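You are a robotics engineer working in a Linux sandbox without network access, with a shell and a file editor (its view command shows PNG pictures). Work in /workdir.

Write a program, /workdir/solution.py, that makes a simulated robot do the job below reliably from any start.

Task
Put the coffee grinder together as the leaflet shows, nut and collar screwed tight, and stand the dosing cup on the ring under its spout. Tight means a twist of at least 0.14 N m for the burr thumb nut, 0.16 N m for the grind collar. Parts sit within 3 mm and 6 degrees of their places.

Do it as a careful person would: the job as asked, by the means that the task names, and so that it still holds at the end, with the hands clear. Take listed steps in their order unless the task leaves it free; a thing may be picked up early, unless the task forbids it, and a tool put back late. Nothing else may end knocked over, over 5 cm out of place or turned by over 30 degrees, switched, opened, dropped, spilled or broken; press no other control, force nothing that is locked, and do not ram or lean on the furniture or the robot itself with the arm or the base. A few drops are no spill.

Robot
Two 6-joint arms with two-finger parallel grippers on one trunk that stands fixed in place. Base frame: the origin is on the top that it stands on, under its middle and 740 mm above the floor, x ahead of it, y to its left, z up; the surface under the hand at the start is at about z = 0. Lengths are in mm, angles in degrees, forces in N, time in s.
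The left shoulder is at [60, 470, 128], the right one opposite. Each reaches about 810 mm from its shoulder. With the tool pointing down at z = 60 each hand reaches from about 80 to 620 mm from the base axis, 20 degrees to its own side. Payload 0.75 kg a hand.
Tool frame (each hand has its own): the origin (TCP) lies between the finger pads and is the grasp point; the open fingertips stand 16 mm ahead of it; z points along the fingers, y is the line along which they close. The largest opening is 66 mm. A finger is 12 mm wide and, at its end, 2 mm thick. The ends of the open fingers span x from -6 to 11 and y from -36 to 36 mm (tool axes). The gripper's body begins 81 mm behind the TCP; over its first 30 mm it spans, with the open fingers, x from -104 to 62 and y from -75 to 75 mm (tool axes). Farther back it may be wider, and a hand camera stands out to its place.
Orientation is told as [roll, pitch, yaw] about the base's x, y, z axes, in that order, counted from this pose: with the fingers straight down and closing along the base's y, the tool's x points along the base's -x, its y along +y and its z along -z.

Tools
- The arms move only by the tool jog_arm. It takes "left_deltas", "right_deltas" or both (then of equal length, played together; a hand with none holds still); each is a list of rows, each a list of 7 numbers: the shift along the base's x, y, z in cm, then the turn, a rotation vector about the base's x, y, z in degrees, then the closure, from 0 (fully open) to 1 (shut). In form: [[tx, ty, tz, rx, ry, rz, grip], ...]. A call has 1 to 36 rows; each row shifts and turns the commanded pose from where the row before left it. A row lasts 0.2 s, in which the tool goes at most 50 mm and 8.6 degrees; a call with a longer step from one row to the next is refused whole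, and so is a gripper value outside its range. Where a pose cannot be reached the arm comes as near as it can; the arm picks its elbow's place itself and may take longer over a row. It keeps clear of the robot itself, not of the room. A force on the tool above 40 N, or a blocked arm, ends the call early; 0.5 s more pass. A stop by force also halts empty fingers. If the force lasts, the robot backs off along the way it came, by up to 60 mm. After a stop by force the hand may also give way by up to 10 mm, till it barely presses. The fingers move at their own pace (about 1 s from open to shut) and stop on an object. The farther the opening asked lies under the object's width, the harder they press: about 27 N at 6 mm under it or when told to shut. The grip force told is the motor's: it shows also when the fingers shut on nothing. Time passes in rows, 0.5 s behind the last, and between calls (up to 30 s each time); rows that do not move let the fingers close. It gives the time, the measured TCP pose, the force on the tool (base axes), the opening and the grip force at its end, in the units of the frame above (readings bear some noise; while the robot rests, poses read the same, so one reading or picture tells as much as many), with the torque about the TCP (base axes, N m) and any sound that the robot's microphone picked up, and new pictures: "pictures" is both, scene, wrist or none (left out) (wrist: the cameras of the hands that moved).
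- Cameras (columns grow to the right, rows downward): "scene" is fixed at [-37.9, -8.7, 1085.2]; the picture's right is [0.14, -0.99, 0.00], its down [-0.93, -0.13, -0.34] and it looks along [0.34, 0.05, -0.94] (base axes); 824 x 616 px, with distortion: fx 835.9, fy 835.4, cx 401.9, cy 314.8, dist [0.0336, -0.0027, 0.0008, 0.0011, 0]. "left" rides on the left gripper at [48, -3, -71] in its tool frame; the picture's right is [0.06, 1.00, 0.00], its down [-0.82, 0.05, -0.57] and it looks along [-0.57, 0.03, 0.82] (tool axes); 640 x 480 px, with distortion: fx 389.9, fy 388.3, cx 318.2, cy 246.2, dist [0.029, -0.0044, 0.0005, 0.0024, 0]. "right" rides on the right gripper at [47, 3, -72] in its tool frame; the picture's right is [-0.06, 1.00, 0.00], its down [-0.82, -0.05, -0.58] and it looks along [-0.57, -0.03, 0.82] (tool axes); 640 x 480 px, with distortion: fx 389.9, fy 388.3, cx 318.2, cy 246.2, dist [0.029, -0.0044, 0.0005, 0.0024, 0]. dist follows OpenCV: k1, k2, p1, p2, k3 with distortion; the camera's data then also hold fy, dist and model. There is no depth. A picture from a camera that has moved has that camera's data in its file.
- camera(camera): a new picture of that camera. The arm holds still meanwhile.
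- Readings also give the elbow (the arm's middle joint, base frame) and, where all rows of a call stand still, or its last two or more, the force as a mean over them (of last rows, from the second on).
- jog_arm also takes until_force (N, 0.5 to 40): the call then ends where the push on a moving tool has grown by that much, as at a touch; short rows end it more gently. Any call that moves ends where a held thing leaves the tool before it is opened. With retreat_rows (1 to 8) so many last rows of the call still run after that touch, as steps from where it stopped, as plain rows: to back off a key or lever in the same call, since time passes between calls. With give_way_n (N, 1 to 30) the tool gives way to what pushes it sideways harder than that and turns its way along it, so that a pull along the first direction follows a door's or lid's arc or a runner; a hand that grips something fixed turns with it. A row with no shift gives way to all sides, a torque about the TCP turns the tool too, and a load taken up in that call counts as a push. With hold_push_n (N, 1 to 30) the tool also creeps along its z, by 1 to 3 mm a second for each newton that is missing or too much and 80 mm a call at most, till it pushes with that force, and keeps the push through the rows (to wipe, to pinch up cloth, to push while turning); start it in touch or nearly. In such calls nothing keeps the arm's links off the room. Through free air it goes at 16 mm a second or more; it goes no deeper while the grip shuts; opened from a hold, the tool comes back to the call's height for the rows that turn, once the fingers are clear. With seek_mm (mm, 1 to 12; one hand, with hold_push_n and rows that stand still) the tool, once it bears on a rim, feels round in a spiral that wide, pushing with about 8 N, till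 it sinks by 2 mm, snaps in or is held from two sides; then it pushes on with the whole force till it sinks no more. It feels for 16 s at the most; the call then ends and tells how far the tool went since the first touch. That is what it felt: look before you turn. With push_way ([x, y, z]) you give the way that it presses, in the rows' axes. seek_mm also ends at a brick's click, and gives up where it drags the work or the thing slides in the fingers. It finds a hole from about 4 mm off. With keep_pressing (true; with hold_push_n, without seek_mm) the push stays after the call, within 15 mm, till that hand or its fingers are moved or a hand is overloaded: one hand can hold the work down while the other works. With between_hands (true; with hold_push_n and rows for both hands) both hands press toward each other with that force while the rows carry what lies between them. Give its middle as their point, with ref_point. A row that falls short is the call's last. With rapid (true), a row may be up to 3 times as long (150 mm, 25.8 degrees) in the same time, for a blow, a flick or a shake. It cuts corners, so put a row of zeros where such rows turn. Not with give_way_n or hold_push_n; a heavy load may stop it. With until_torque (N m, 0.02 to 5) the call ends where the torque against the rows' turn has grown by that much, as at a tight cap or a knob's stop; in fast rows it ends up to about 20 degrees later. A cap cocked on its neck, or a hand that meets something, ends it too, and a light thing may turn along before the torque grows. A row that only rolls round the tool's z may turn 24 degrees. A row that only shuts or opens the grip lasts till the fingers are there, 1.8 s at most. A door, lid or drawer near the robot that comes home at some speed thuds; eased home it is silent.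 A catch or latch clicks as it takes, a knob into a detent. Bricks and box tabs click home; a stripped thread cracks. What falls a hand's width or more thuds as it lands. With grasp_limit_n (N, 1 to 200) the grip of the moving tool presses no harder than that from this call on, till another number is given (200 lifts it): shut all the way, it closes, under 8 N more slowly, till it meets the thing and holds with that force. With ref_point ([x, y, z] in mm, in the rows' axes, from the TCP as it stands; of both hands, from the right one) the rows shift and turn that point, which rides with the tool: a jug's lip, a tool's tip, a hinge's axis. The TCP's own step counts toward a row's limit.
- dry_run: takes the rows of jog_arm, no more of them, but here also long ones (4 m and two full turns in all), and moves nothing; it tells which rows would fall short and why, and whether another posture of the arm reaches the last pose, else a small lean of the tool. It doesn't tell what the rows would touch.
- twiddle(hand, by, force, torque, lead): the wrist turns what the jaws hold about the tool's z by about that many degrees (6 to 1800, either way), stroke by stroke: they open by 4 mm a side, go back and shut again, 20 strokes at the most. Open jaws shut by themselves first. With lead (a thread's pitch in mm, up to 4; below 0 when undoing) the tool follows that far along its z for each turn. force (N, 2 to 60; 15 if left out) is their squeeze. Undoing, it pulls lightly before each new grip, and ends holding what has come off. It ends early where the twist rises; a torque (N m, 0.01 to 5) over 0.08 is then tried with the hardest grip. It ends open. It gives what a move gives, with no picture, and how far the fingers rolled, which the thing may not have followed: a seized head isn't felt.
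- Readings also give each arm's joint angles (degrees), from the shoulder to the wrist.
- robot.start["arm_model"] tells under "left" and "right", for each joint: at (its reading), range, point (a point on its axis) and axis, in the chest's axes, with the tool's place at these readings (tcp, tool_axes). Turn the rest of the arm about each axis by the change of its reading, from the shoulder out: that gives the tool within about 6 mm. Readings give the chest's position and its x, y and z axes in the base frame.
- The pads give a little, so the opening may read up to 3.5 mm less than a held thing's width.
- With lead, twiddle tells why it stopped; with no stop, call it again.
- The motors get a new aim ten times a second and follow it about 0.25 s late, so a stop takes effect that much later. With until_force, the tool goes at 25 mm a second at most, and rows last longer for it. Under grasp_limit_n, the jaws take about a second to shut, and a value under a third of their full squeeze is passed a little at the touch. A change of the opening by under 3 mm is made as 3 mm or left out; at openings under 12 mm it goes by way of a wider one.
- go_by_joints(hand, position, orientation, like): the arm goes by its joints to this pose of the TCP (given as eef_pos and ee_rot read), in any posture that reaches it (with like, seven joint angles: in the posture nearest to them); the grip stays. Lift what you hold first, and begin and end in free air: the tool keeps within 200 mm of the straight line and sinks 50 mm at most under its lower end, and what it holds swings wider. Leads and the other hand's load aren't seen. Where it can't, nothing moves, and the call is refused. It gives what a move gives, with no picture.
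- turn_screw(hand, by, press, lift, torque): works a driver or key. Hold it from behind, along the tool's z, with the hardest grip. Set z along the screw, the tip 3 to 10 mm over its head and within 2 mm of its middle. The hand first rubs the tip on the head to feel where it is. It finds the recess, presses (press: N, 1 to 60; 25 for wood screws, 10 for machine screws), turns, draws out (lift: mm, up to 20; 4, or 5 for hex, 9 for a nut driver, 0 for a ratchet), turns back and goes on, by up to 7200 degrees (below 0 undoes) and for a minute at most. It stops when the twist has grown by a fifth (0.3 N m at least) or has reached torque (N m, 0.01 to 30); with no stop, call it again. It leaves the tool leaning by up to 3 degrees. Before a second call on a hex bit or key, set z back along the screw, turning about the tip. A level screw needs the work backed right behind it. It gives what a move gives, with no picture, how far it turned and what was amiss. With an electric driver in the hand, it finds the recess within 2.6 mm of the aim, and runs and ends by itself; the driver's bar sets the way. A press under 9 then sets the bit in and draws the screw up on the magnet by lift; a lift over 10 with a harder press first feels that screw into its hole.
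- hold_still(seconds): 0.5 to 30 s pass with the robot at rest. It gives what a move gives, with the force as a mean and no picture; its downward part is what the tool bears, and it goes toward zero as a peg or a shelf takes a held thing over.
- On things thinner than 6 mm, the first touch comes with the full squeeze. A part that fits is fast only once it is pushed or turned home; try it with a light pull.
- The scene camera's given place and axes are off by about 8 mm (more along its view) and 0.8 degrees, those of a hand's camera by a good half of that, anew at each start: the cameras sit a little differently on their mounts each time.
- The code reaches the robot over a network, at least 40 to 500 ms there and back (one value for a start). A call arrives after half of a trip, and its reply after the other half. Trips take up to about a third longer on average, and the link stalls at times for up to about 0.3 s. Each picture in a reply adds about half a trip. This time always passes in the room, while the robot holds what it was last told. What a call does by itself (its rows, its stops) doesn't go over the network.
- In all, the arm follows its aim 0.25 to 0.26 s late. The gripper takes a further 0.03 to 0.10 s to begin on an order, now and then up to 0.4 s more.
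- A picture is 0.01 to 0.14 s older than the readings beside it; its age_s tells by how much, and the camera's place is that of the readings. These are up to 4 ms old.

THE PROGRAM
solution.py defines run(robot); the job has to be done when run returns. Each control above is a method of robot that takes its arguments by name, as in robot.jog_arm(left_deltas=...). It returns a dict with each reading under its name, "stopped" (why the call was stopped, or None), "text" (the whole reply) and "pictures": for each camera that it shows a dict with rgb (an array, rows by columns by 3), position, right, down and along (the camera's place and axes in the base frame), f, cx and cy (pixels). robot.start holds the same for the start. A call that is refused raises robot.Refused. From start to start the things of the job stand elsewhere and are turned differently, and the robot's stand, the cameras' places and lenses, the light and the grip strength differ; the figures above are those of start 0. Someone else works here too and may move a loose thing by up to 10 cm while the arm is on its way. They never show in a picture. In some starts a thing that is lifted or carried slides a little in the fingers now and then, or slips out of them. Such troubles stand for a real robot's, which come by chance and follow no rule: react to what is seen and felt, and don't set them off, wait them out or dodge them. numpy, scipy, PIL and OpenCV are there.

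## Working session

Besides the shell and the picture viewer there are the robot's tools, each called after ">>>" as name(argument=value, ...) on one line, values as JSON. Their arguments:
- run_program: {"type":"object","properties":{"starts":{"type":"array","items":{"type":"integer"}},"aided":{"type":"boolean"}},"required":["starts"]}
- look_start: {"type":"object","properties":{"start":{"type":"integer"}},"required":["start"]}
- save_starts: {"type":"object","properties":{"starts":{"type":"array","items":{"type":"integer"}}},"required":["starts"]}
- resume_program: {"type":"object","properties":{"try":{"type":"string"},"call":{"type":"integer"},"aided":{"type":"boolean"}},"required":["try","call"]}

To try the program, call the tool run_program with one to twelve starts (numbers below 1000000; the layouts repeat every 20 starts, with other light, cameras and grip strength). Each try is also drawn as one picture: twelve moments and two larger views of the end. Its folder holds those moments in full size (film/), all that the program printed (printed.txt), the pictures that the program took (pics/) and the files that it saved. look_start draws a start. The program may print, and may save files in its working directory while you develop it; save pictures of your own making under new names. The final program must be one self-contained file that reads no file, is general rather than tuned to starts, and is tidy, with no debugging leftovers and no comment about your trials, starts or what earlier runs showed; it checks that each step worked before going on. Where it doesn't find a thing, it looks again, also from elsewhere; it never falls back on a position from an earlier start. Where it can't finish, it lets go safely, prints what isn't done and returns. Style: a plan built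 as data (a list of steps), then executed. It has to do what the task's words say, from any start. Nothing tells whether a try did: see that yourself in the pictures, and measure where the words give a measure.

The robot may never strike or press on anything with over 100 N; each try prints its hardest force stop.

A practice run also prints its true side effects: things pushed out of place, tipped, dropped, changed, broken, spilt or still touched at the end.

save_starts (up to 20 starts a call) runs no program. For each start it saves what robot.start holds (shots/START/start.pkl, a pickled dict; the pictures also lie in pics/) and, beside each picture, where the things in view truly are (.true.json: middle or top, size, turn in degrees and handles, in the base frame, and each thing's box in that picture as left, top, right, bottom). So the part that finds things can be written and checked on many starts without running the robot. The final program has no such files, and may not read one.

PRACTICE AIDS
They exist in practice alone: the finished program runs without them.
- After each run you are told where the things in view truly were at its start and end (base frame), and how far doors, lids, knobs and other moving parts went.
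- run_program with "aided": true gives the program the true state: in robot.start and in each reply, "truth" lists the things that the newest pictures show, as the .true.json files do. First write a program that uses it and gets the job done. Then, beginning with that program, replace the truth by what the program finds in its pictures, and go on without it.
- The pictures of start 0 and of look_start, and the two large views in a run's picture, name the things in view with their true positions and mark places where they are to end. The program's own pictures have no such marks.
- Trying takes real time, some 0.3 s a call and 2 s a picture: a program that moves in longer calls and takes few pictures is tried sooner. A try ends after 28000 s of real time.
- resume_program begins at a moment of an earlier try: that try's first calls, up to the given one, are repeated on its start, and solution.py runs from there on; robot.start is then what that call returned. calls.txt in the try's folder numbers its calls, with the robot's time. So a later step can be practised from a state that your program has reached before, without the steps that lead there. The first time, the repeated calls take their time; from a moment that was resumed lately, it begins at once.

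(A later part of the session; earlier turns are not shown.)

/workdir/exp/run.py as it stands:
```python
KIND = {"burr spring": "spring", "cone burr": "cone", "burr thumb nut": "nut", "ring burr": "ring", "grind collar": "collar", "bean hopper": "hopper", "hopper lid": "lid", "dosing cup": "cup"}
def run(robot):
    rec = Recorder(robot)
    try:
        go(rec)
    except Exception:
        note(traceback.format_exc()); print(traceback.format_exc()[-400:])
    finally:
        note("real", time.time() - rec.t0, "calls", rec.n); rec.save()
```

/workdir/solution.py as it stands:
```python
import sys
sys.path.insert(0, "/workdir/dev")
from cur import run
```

View /workdir/pics/a.png

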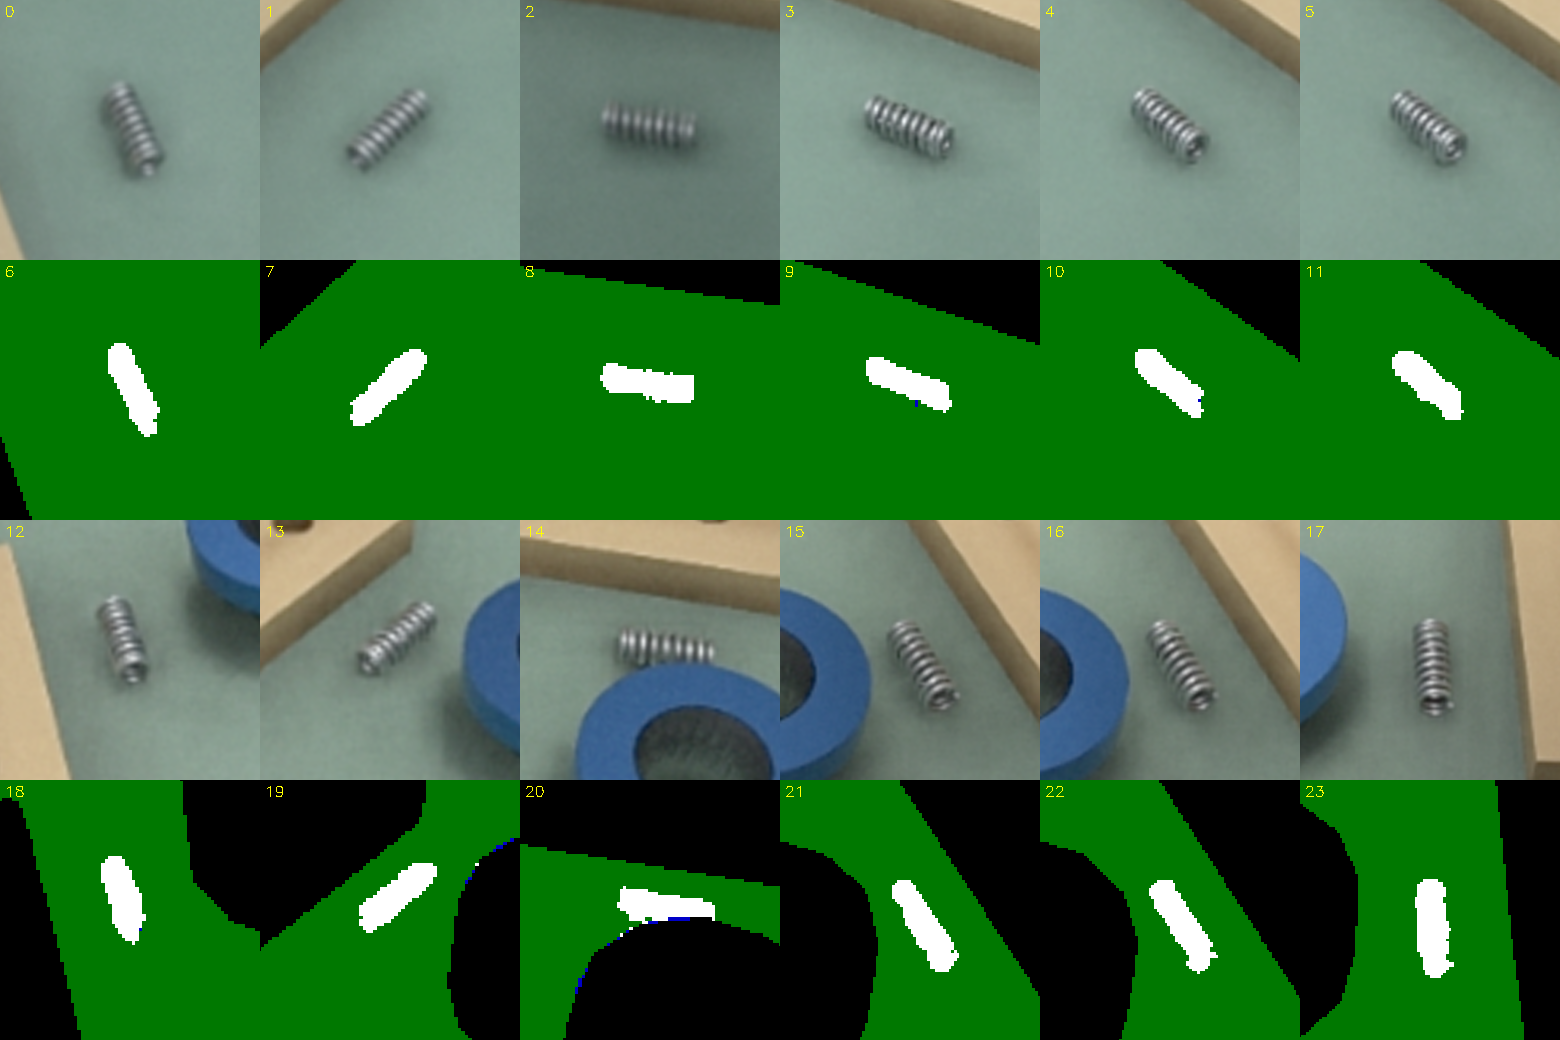

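```bash
cd /workdir; ls; wc -l src/*; cat mk.sh build.py
```

```text
build.py
dev
ev.sh
exp
exp_old
lf.sh
lg.sh
log.txt
mk.sh
pics
runs
shots
solution.py
src
src_s3
src_s4
src_s5
src_s6
src_s7
start0
  170 src/10_geometry.py
  229 src/20_shapes.py
  266 src/30_vision.py
  218 src/40_world.py
  357 src/50_motion.py
  163 src/55_finding.py
  213 src/60_planning.py
  464 src/70_skills.py
   86 src/80_plan.py
 2166 total
#!/bin/sh
# mk.sh eN : dev build; solution.py becomes a stub that imports dev/cur.py (so state can be pickled)
cd /workdir; python3 build.py exp/rec.py exp/run.py exp/lab.py exp/$1.py && mv solution.py dev/cur.py && (cd /tmp; python3 -B -c "import sys;sys.path.insert(0,'/workdir/dev');import cur")
printf 'import sys\nsys.path.insert(0, "/workdir/dev")\nfrom cur import run\n' > solution.py
"build.py [final | exp.py ...]: concatenates src/*.py to dev/lib.py and to solution.py"
import sys,glob,re
src=''.join(open(f).read() for f in sorted(glob.glob('/workdir/src/*.py')))
open('/workdir/dev/lib.py','w').write(src)
if sys.argv[1:]==['final']:
    open('/workdir/solution.py','w').write(re.sub(r'(?m)^ *note\(.*\n','',src))
elif len(sys.argv)>1:
    open('/workdir/solution.py','w').write(src+''.join('\n\n'+open(f).read() for f in sys.argv[1:]))
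```

```bash
cd /workdir; cat src/10_geometry.py src/20_shapes.py
```

```text
"""Assembles the coffee grinder with two arms and their wrist cameras.

Edge models of the things are fitted to the pictures. One least-squares map holds the places
of the things and the errors of the arms and cameras. PLAN, at the end, lists the steps.
Lengths are in mm, joint angles in radians, other angles in degrees.
"""
from contextlib import suppress
from dataclasses import dataclass, field
from functools import cached_property, partial
from itertools import product
from operator import itemgetter

import cv2
import numpy as np
from scipy.linalg import block_diag
from scipy.spatial.transform import Rotation

DEG = np.pi / 180
X, Y, Z = np.eye(3)


class Trouble(Exception):
    """A step, or one try at it, did not work."""


# ---------------------------------------------------------------- rigid motions

def norm(v):
    return np.linalg.norm(v, axis=-1)


def unit(v):
    return v / np.maximum(norm(v), 1e-9)[..., None]


def frame(rotation, position):
    T = np.eye(4)
    T[:3, :3], T[:3, 3] = rotation, position
    return T


def shift(position):
    return frame(np.eye(3), position)


def exp(twist):
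    return frame(cv2.Rodrigues(np.float64(twist[3:]))[0], twist[:3])


def log(T):
    return np.concatenate([T[:3, 3], Rotation.from_matrix(T[:3, :3]).as_rotvec()])


def turn(axis, degrees):
    return exp(np.r_[0, 0, 0, axis * degrees * DEG])


def inv(T):
    return frame(T[:3, :3].T, -T[:3, :3].T @ T[:3, 3])


def apply(T, points):
    return np.asarray(points, float) @ T[:3, :3].T + T[:3, 3]


def adjoint(T):
    R, (x, y, z) = T[:3, :3], T[:3, 3]
    A = np.zeros((6, 6))
    A[:3, :3] = A[3:, 3:] = R
    A[:3, 3:] = np.array([[0, -z, y], [z, 0, -x], [-y, x, 0]]) @ R
    return A


def spread(across, along, lean, spin):
    """Standard deviations of a pose, across and along its z axis."""
    return np.array([across, across, along, lean * DEG, lean * DEG, spin * DEG])


def bearing(v):
    return np.arctan2(v[1], v[0]) / DEG


def between(a, b):
    return np.arccos(np.clip(unit(a) @ unit(b), -1, 1)) / DEG


def upright(pose):
    return pose[2, 2] > .99


def tool_pose(position, yaw, tilt):
    """Fingers down, then tipped about their closing line to point towards the yaw."""
    return shift(position) @ turn(Z, yaw) @ turn(Y, 180 - tilt)


# ---------------------------------------------------------------- kinematics

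SIDE = {"left": 1, "right": -1}
UPPER_ARM, FOREARM, HAND = np.array([59.5, 0, 300]), 300, 199.8
JOINT_AXES = (2, 1, 1, 2, 1, 2)
JOINT_STEPS = (0 * Z, 0 * Z, UPPER_ARM, FOREARM * Z, 0 * Z, HAND * Z)
JOINT_RANGE = np.array([[-150, -85, 30, -130, 15, -165], [150, 66, 160, 130, 122, 165]]) * DEG


def chain(q):
    """The frames of the joints, from the shoulder, for one or many postures."""
    q = np.asarray(q)
    frames, T = [], np.eye(4)
    for joint, (axis, step) in enumerate(zip(JOINT_AXES[:q.shape[-1]], JOINT_STEPS)):
        M = np.tile(shift(step), q.shape[:-1] + (1, 1))
        i, j = (axis + 1) % 3, (axis + 2) % 3
        M[..., i, i] = M[..., j, j] = np.cos(q[..., joint])
        M[..., j, i] = np.sin(q[..., joint])
        M[..., i, j] = -M[..., j, i]
        T = T @ M
        frames.append(T)
    return frames


def posture(T):
    """The elbow-up joint angles for one or many tool poses seen from the shoulder; NaN if out of reach."""
    x, y, z = np.moveaxis(T[..., :3, 3] - HAND * T[..., :3, 2], -1, 0)
    upper, crook = norm(UPPER_ARM), np.arctan2(UPPER_ARM[0], UPPER_ARM[2])
    cosine = (x * x + y * y + z * z - upper ** 2 - FOREARM ** 2) / (2 * upper * FOREARM)
    bend = np.arccos(np.where(abs(cosine) <= 1, cosine, np.nan))
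    lift = np.arctan2(np.hypot(x, y), z) - crook - np.arctan2(FOREARM * np.sin(bend), upper + FOREARM * cosine)
    arm = [np.arctan2(y, x), lift, bend + crook]
    M = chain(np.stack(arm, -1))[-1].swapaxes(-1, -2) @ T
    wrist = [np.arctan2(M[..., 1, 2], M[..., 0, 2]), np.arccos(np.clip(M[..., 2, 2], -1, 1)),
             np.arctan2(M[..., 2, 1], -M[..., 2, 0])]
    return np.stack(arm + wrist, -1)


def comfort(q):
    """By how many degrees a posture keeps within the joints' ranges; NaN if it is out of reach."""
    return np.minimum(q - JOINT_RANGE[0], JOINT_RANGE[1] - q).min(-1) / DEG


class Rig:
    """Where an arm and its camera truly are: errors of its base, joint zeros and camera mount."""
    SIGMA = np.r_[spread(5, 4, .6, .6), np.array([.8, .8, 1.2, 3, 2.5, 2]) * DEG, spread(4, 8, 1, 1)]

    def __init__(self, hand):
        side = SIDE[hand]
        self.shoulder = np.array([60, 470 * side, 127.9])
        along, right = unit(np.array([-.574, .035 * side, .818])), np.array([.06 * side, .998, 0])
        down = unit(np.cross(along, right))
        self.design = frame(np.c_[np.cross(down, along), down, along], [47.5, -2.9 * side, -72])
        self.correct(np.zeros(18))

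    def correct(self, errors):
        self.errors = errors
        self.base = shift(self.shoulder) @ exp(errors[:6])
        self.mount = self.design @ exp(errors[12:])

    def frames(self, q):
        return [self.base @ T for T in chain(q + self.errors[6:12])]

    def tool(self, q):
        return self.frames(q)[-1]

    def joints(self, T):
        return posture(inv(self.base) @ T) - self.errors[6:12]

    def twists(self, q):
        """The tool pose and its world twists for the errors of the base and of each joint."""
        frames = np.array(self.frames(q))
        axes = frames[range(6), :3, JOINT_AXES]
        joints = np.hstack([np.cross(frames[:, :3, 3], axes), axes]).T
        return frames[-1], np.hstack([adjoint(shift(self.base[:3, 3])), joints])


# ---------------------------------------------------------------- shapes
# A shape tells its edges as seen from an eye (rows of a point and a direction), the signed
# distance of points from its surface, some points of its skin, the attitudes it can rest in,
# and how far its sizes may be off (flaw).

def circle(centre, radius, count):
    angle = (np.arange(count) + .5) * 2 * np.pi / count
    out = np.c_[np.cos(angle), np.sin(angle), 0 * angle]
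    return np.hstack([centre + radius * out, np.cross(Z, out)])


def segment(a, b, count):
    a, b = np.asarray(a, float), np.asarray(b, float)
    share = (np.arange(count)[:, None] + .5) / count
    return np.hstack([a + (b - a) * share, np.tile(unit(b - a), (count, 1))])


def flanks(centre, low, high, eye, count):
    """The two outlines of a cone given by its (radius, height) at both ends."""
    (r0, z0), (r1, z1), e = low, high, eye - centre
    cosine = (r0 + (r0 - r1) * (z0 - e[2]) / (z1 - z0)) / max(norm(e[:2]), 1e-6)
    if abs(cosine) >= 1:
        return []
    angles = np.arctan2(e[1], e[0]) + np.array([1, -1]) * np.arccos(cosine)
    ways = np.c_[np.cos(angles), np.sin(angles), 0 * angles]
    return [segment(centre + r0 * u + z0 * Z, centre + r1 * u + z1 * Z, count) for u in ways]


def capsule_distance(points, a, b, radius):
    a, b = np.asarray(a, float), np.asarray(b, float)
    share = np.clip((points - a) @ (b - a) / ((b - a) @ (b - a)), 0, 1)
    return norm(points - a - share[..., None] * (b - a)) - radius


class Box:
    """A box with rounded edges."""
    flaw = 1.5

    def __init__(self, centre, half, fillet):
        self.centre, self.core, self.fillet = np.array(centre, float), np.array(half) - fillet, fillet
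        self.radius, self.widest = norm(np.array(half)), max(half)
        steps = np.array(list(product((-1, -.5, 0, .5, 1), repeat=3)))
        self.skin = self.centre + steps[(abs(steps) == 1).sum(1) >= 2] * half
        self.rests = [turn(Z, yaw) for yaw in range(0, 180, 15)]

    def edges(self, eye):
        lines = []
        for axis, si, sj in product(range(3), (1, -1), (1, -1)):
            i, j = (axis + 1) % 3, (axis + 2) % 3
            middle = self.centre.copy()
            middle[[i, j]] += self.core[[i, j]] * (si, sj)
            e, half = (eye - middle)[[i, j]], self.core[axis] * np.eye(3)[axis]
            opening = np.arccos(min(self.fillet / norm(e), 1))
            for angle in np.arctan2(e[1], e[0]) + np.array([opening, -opening]):
                if np.cos(angle) * si > 0 and np.sin(angle) * sj > 0:
                    middle[[i, j]] += self.fillet * np.cos(angle), self.fillet * np.sin(angle)
                    lines.append(segment(middle - half, middle + half, 1 + int(self.core[axis] / 4)))
                    break
        return np.vstack(lines)

    def distance(self, points):
        over = abs(points - self.centre) - self.core
        return norm(np.maximum(over, 0)) + np.minimum(over.max(-1), 0) - self.fillet


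class Leaflet(Box):
    """A leaning sheet that faces the robot; the box behind it takes in its props."""

    def __init__(self):
        super().__init__([90, 0, 148.5], [90, 210, 148.5], 1)
        self.skin = self.skin[self.skin[:, 0] == 0]
        self.rests = [turn(Z, yaw) @ turn(Y, 26.8) for yaw in range(-50, 51, 10)]

    def edges(self, eye):
        corners = np.array([(0, -210, 0), (0, 210, 0), (0, 210, 297), (0, -210, 297)])
        return np.vstack([segment(a, b, 40) for a, b in zip(corners, np.roll(corners, 1, 0))])


class Turned:
    """A body of revolution: its (radius, height) outline, and which corners and sides show."""
    GRID, PAD = 5, 6
    flaw, ends = .12, [np.eye(4)]

    def __init__(self, outline, rims, sides, overturns=True):
        self.outline, self.rims, self.sides = np.array(outline, float), rims, sides
        self.widest, self.height = self.outline.max(0)
        self.centre, self.radius = Z * self.height / 2, np.hypot(self.widest, self.height / 2)
        hull = cv2.convexHull(np.float32(np.vstack([self.outline, [(0, 0), (0, self.height)]])))[:, 0]
        self.skin = np.vstack([circle(z * Z, r, 12)[:, :3] for r, z in hull if r > 0])
        self.rests = [np.eye(4)]
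        for a, b in zip(hull, np.roll(hull, -1, 0)):
            along = unit(b - a)
            if max(a[0], b[0]) > 0 and min(a[1], b[1]) < self.height and norm(b - a) > 9 and along[0] < .9:
                self.rests += [turn(Z, yaw) @ turn(Y, bearing(along)) for yaw in range(0, 360, 15)]
        self.rests += [turn(Y, 180)] * overturns

    def edges(self, eye):
        corners = self.outline
        lines = [circle(corners[i, 1] * Z, corners[i, 0], int(24 + corners[i, 0])) for i in self.rims]
        for i in self.sides:
            count = 3 + int(abs(corners[i + 1, 1] - corners[i, 1]) / 3)
            lines += flanks(0 * Z, corners[i], corners[i + 1], eye, count)
        return np.vstack(lines)

    @cached_property
    def distances(self):
        size = np.int32((np.array([self.height, self.widest]) + 2 * self.PAD) * self.GRID)
        solid = np.zeros(size, np.uint8)
        cv2.fillPoly(solid, [np.int32((self.outline + (0, self.PAD)) * self.GRID * 8)], 1, shift=3)
        outside, inside = (cv2.distanceTransform(m, cv2.DIST_L2, 0) for m in (1 - solid, solid))
        return (outside - np.maximum(inside - 1, 0)) / self.GRID

    def distance(self, points):
        cell = np.stack([points[..., 2] + self.PAD, norm(points[..., :2])], -1) * self.GRID
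        near = np.clip(cell, 0, np.array(self.distances.shape) - 1)
        i = np.rint(near).astype(int)
        beyond = norm(cell - near) / self.GRID
        value = self.distances[i[..., 0], i[..., 1]]
        return np.where(beyond > 0, np.maximum(np.hypot(value, beyond), value + .7 * beyond), value)


class Coil(Turned):
    """A spring, alike at both ends. Only its outline gives edges, since its turns would pass for rims."""
    PITCH, flaw = 3.05, .35

    def __init__(self, radius, height):
        super().__init__([(0, 0), (radius, 0), (radius, height), (0, height)], [], [], overturns=False)
        self.rests, self.ends = self.rests[:13], [np.eye(4), shift(height * Z) @ turn(Y, 180)]

    def edges(self, eye):
        low, high = 1.5, self.height - .9
        lines = flanks(0 * Z, (self.widest, low), (self.widest, high), eye, 16)
        for z, way in ((low, -1), (high, 1)):
            rim = circle(z * Z, self.widest, 24)
            facing = ((eye - rim[:, :3]) * rim[:, :3] * (1, 1, 0)).sum(1) > 0
            lines.append(rim[facing != ((eye[2] - z) * way > 0)])
        return np.vstack(lines)

    def front(self, eye):
        """Points on the side that faces the eye, each with the phase of the winding there."""
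        angles, heights = np.meshgrid(bearing(eye) * DEG + np.linspace(-.8, .8, 5), np.arange(3, self.height - 2, .5))
        points = np.stack([self.widest * np.cos(angles), self.widest * np.sin(angles), heights,
                           2 * np.pi * heights / self.PITCH - angles], -1)
        return points.reshape(-1, 4)


class Grinder:
    """The grinder about the foot of its axis, with its spout towards -y, and the parts fitted so far."""
    SEAT, FLOOR, POCKET_FLOOR, SHAFT_TOP = 146.1, 126.9, 133.1, 169.3
    POCKETS = [apply(turn(Z, angle), 24 * X) for angle in (90, 210, 330)]
    RING = np.array([0, -93.3, 10.3])
    SPOUT = [(0, -50, 104), (0, -83, 99), (0, -91, 89)]
    plate = Box([0, -28.6, 5.5], [61.1, 106.3, 4.8], 2)
    body = Box([0, 9.8, 68], [57.7, 64.5, 59], 12.2)
    seat = Turned([(0, 120), (31.9, 120), (31.9, SEAT), (16.55, SEAT), (16.55, FLOOR), (3.85, FLOOR),
                   (3.85, SHAFT_TOP - .6), (3.2, SHAFT_TOP), (0, SHAFT_TOP)], rims=[2, 3, 4, 6], sides=[])
    centre, widest, flaw = np.array([0, -20., 70]), 60, .12

    def __init__(self):
        self.parts, self.skin = [], np.vstack([self.plate.skin, self.body.skin, self.seat.skin])
        self.radius, self.height = 150, self.SHAFT_TOP

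    def add(self, shape, foot):
        self.parts.append((shape, foot))
        self.skin = np.vstack([self.skin, shape.skin + foot])
        self.radius, self.height = norm(self.skin - self.centre).max(), self.skin[:, 2].max()

    def edges(self, eye):
        lines = [part.edges(eye) for part in (self.plate, self.body, self.seat)]
        lines += [shape.edges(eye - foot) + np.r_[foot, 0, 0, 0] for shape, foot in self.parts]
        lines += [circle(self.RING, radius, 40) for radius in (27.95, 30.85)]
        for pocket in self.POCKETS:
            lines += [circle(pocket + z * Z, 5.2, 20) for z in (self.SEAT, self.POCKET_FLOOR)]
        return np.vstack(lines + flanks(0 * Z, (3.85, 136), (3.85, 167), eye, 10))

    def distance(self, points):
        seat, depth = self.seat.distance(points), points[..., 2] - self.POCKET_FLOOR
        for pocket in self.POCKETS:
            seat = np.maximum(seat, np.minimum(5.2 - norm(points[..., :2] - pocket[:2]), depth))
        spout = [capsule_distance(points, a, b, 10.5) for a, b in zip(self.SPOUT, self.SPOUT[1:])]
        parts = [shape.distance(points - foot) for shape, foot in self.parts]
        return np.min([self.plate.distance(points), self.body.distance(points), seat] + spout + parts, axis=0)


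class Fingers:
    """The fingers at one opening, in the tool frame."""
    TIP = 16.4
    centre, radius, widest, flaw = np.array([3., 0, 0]), 60, 60, .12

    def __init__(self, opening):
        self.opening = opening

    def corners(self, side, depth):
        """The cross-section of a finger at this depth behind its tip."""
        x = (-1.5 - .366 * depth, 8.25 + .201 * depth)
        y = (self.opening / 2 - .08 + .102 * depth, self.opening / 2 + 2.02 + .438 * depth)
        return np.array([(x[i], side * y[j], self.TIP - depth) for i, j in ((0, 0), (1, 0), (1, 1), (0, 1))])

    def edges(self, eye):
        lines = []
        for side in (1, -1):
            at = self.corners
            lines += [segment(at(side, 2)[0], at(side, 55)[0], 24), segment(at(side, 1)[2], at(side, 26)[2], 16),
                      segment(at(side, 0)[0] + X, at(side, 0)[1] - X, 8)]
        return np.vstack(lines)

    def distance(self, points):
        return np.full(points.shape[:-1], np.inf)

    def hulls(self):
        return [np.vstack([self.corners(side, 0), self.corners(side, 60), self.corners(side, 75)[0],
                           (10, side * (self.opening / 2 + 60), -55)]) for side in (1, -1)]


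SPRING = Coil(4.55, 25.8)
CONE = Turned([(4, 0), (12.6, 0), (12.6, 4.7), (8.85, 18.3), (8.85, 34), (4, 34)], rims=[1, 4, 5], sides=[1, 2, 3])
NUT = Turned([(0, .5), (9.95, .5), (9.95, 13.4), (8.6, 15.1), (0, 15.1)], rims=[1, 2, 3], sides=[1])
RING = Turned([(12.6, .5), (16, .5), (16, 20.2), (28.7, 20.2), (28.7, 29.7), (15.8, 29.7)],
              rims=[0, 1, 3, 4, 5], sides=[1, 3])
COLLAR = Turned([(32.5, 0), (36.1, 0), (36.1, 35.5), (28.75, 35.5), (28.75, 51.6), (21.65, 51.6), (21.65, 33.5),
                 (32.5, 32.5)], rims=[1, 2, 3, 4, 5, 6], sides=[1, 3])
HOPPER = Turned([(15, .5), (20.8, .5), (20.8, 12.1), (28.75, 12.1), (28.75, 67.9), (25.7, 67.9), (25.7, 15)],
                rims=[1, 3, 4, 5], sides=[1, 3])
LID = Turned([(0, .5), (25.2, .5), (25.2, 7.3), (29, 7.3), (29, 10.2), (8.85, 10.2), (8.85, 25.8), (7, 28), (0, 28)],
             rims=[1, 3, 4, 5, 6, 7], sides=[1, 5])
CUP = Turned([(0, .3), (27, .3), (26.8, 57.7), (26, 57.7), (24, 2), (0, 2)], rims=[1, 2], sides=[1],
             overturns=False)
```

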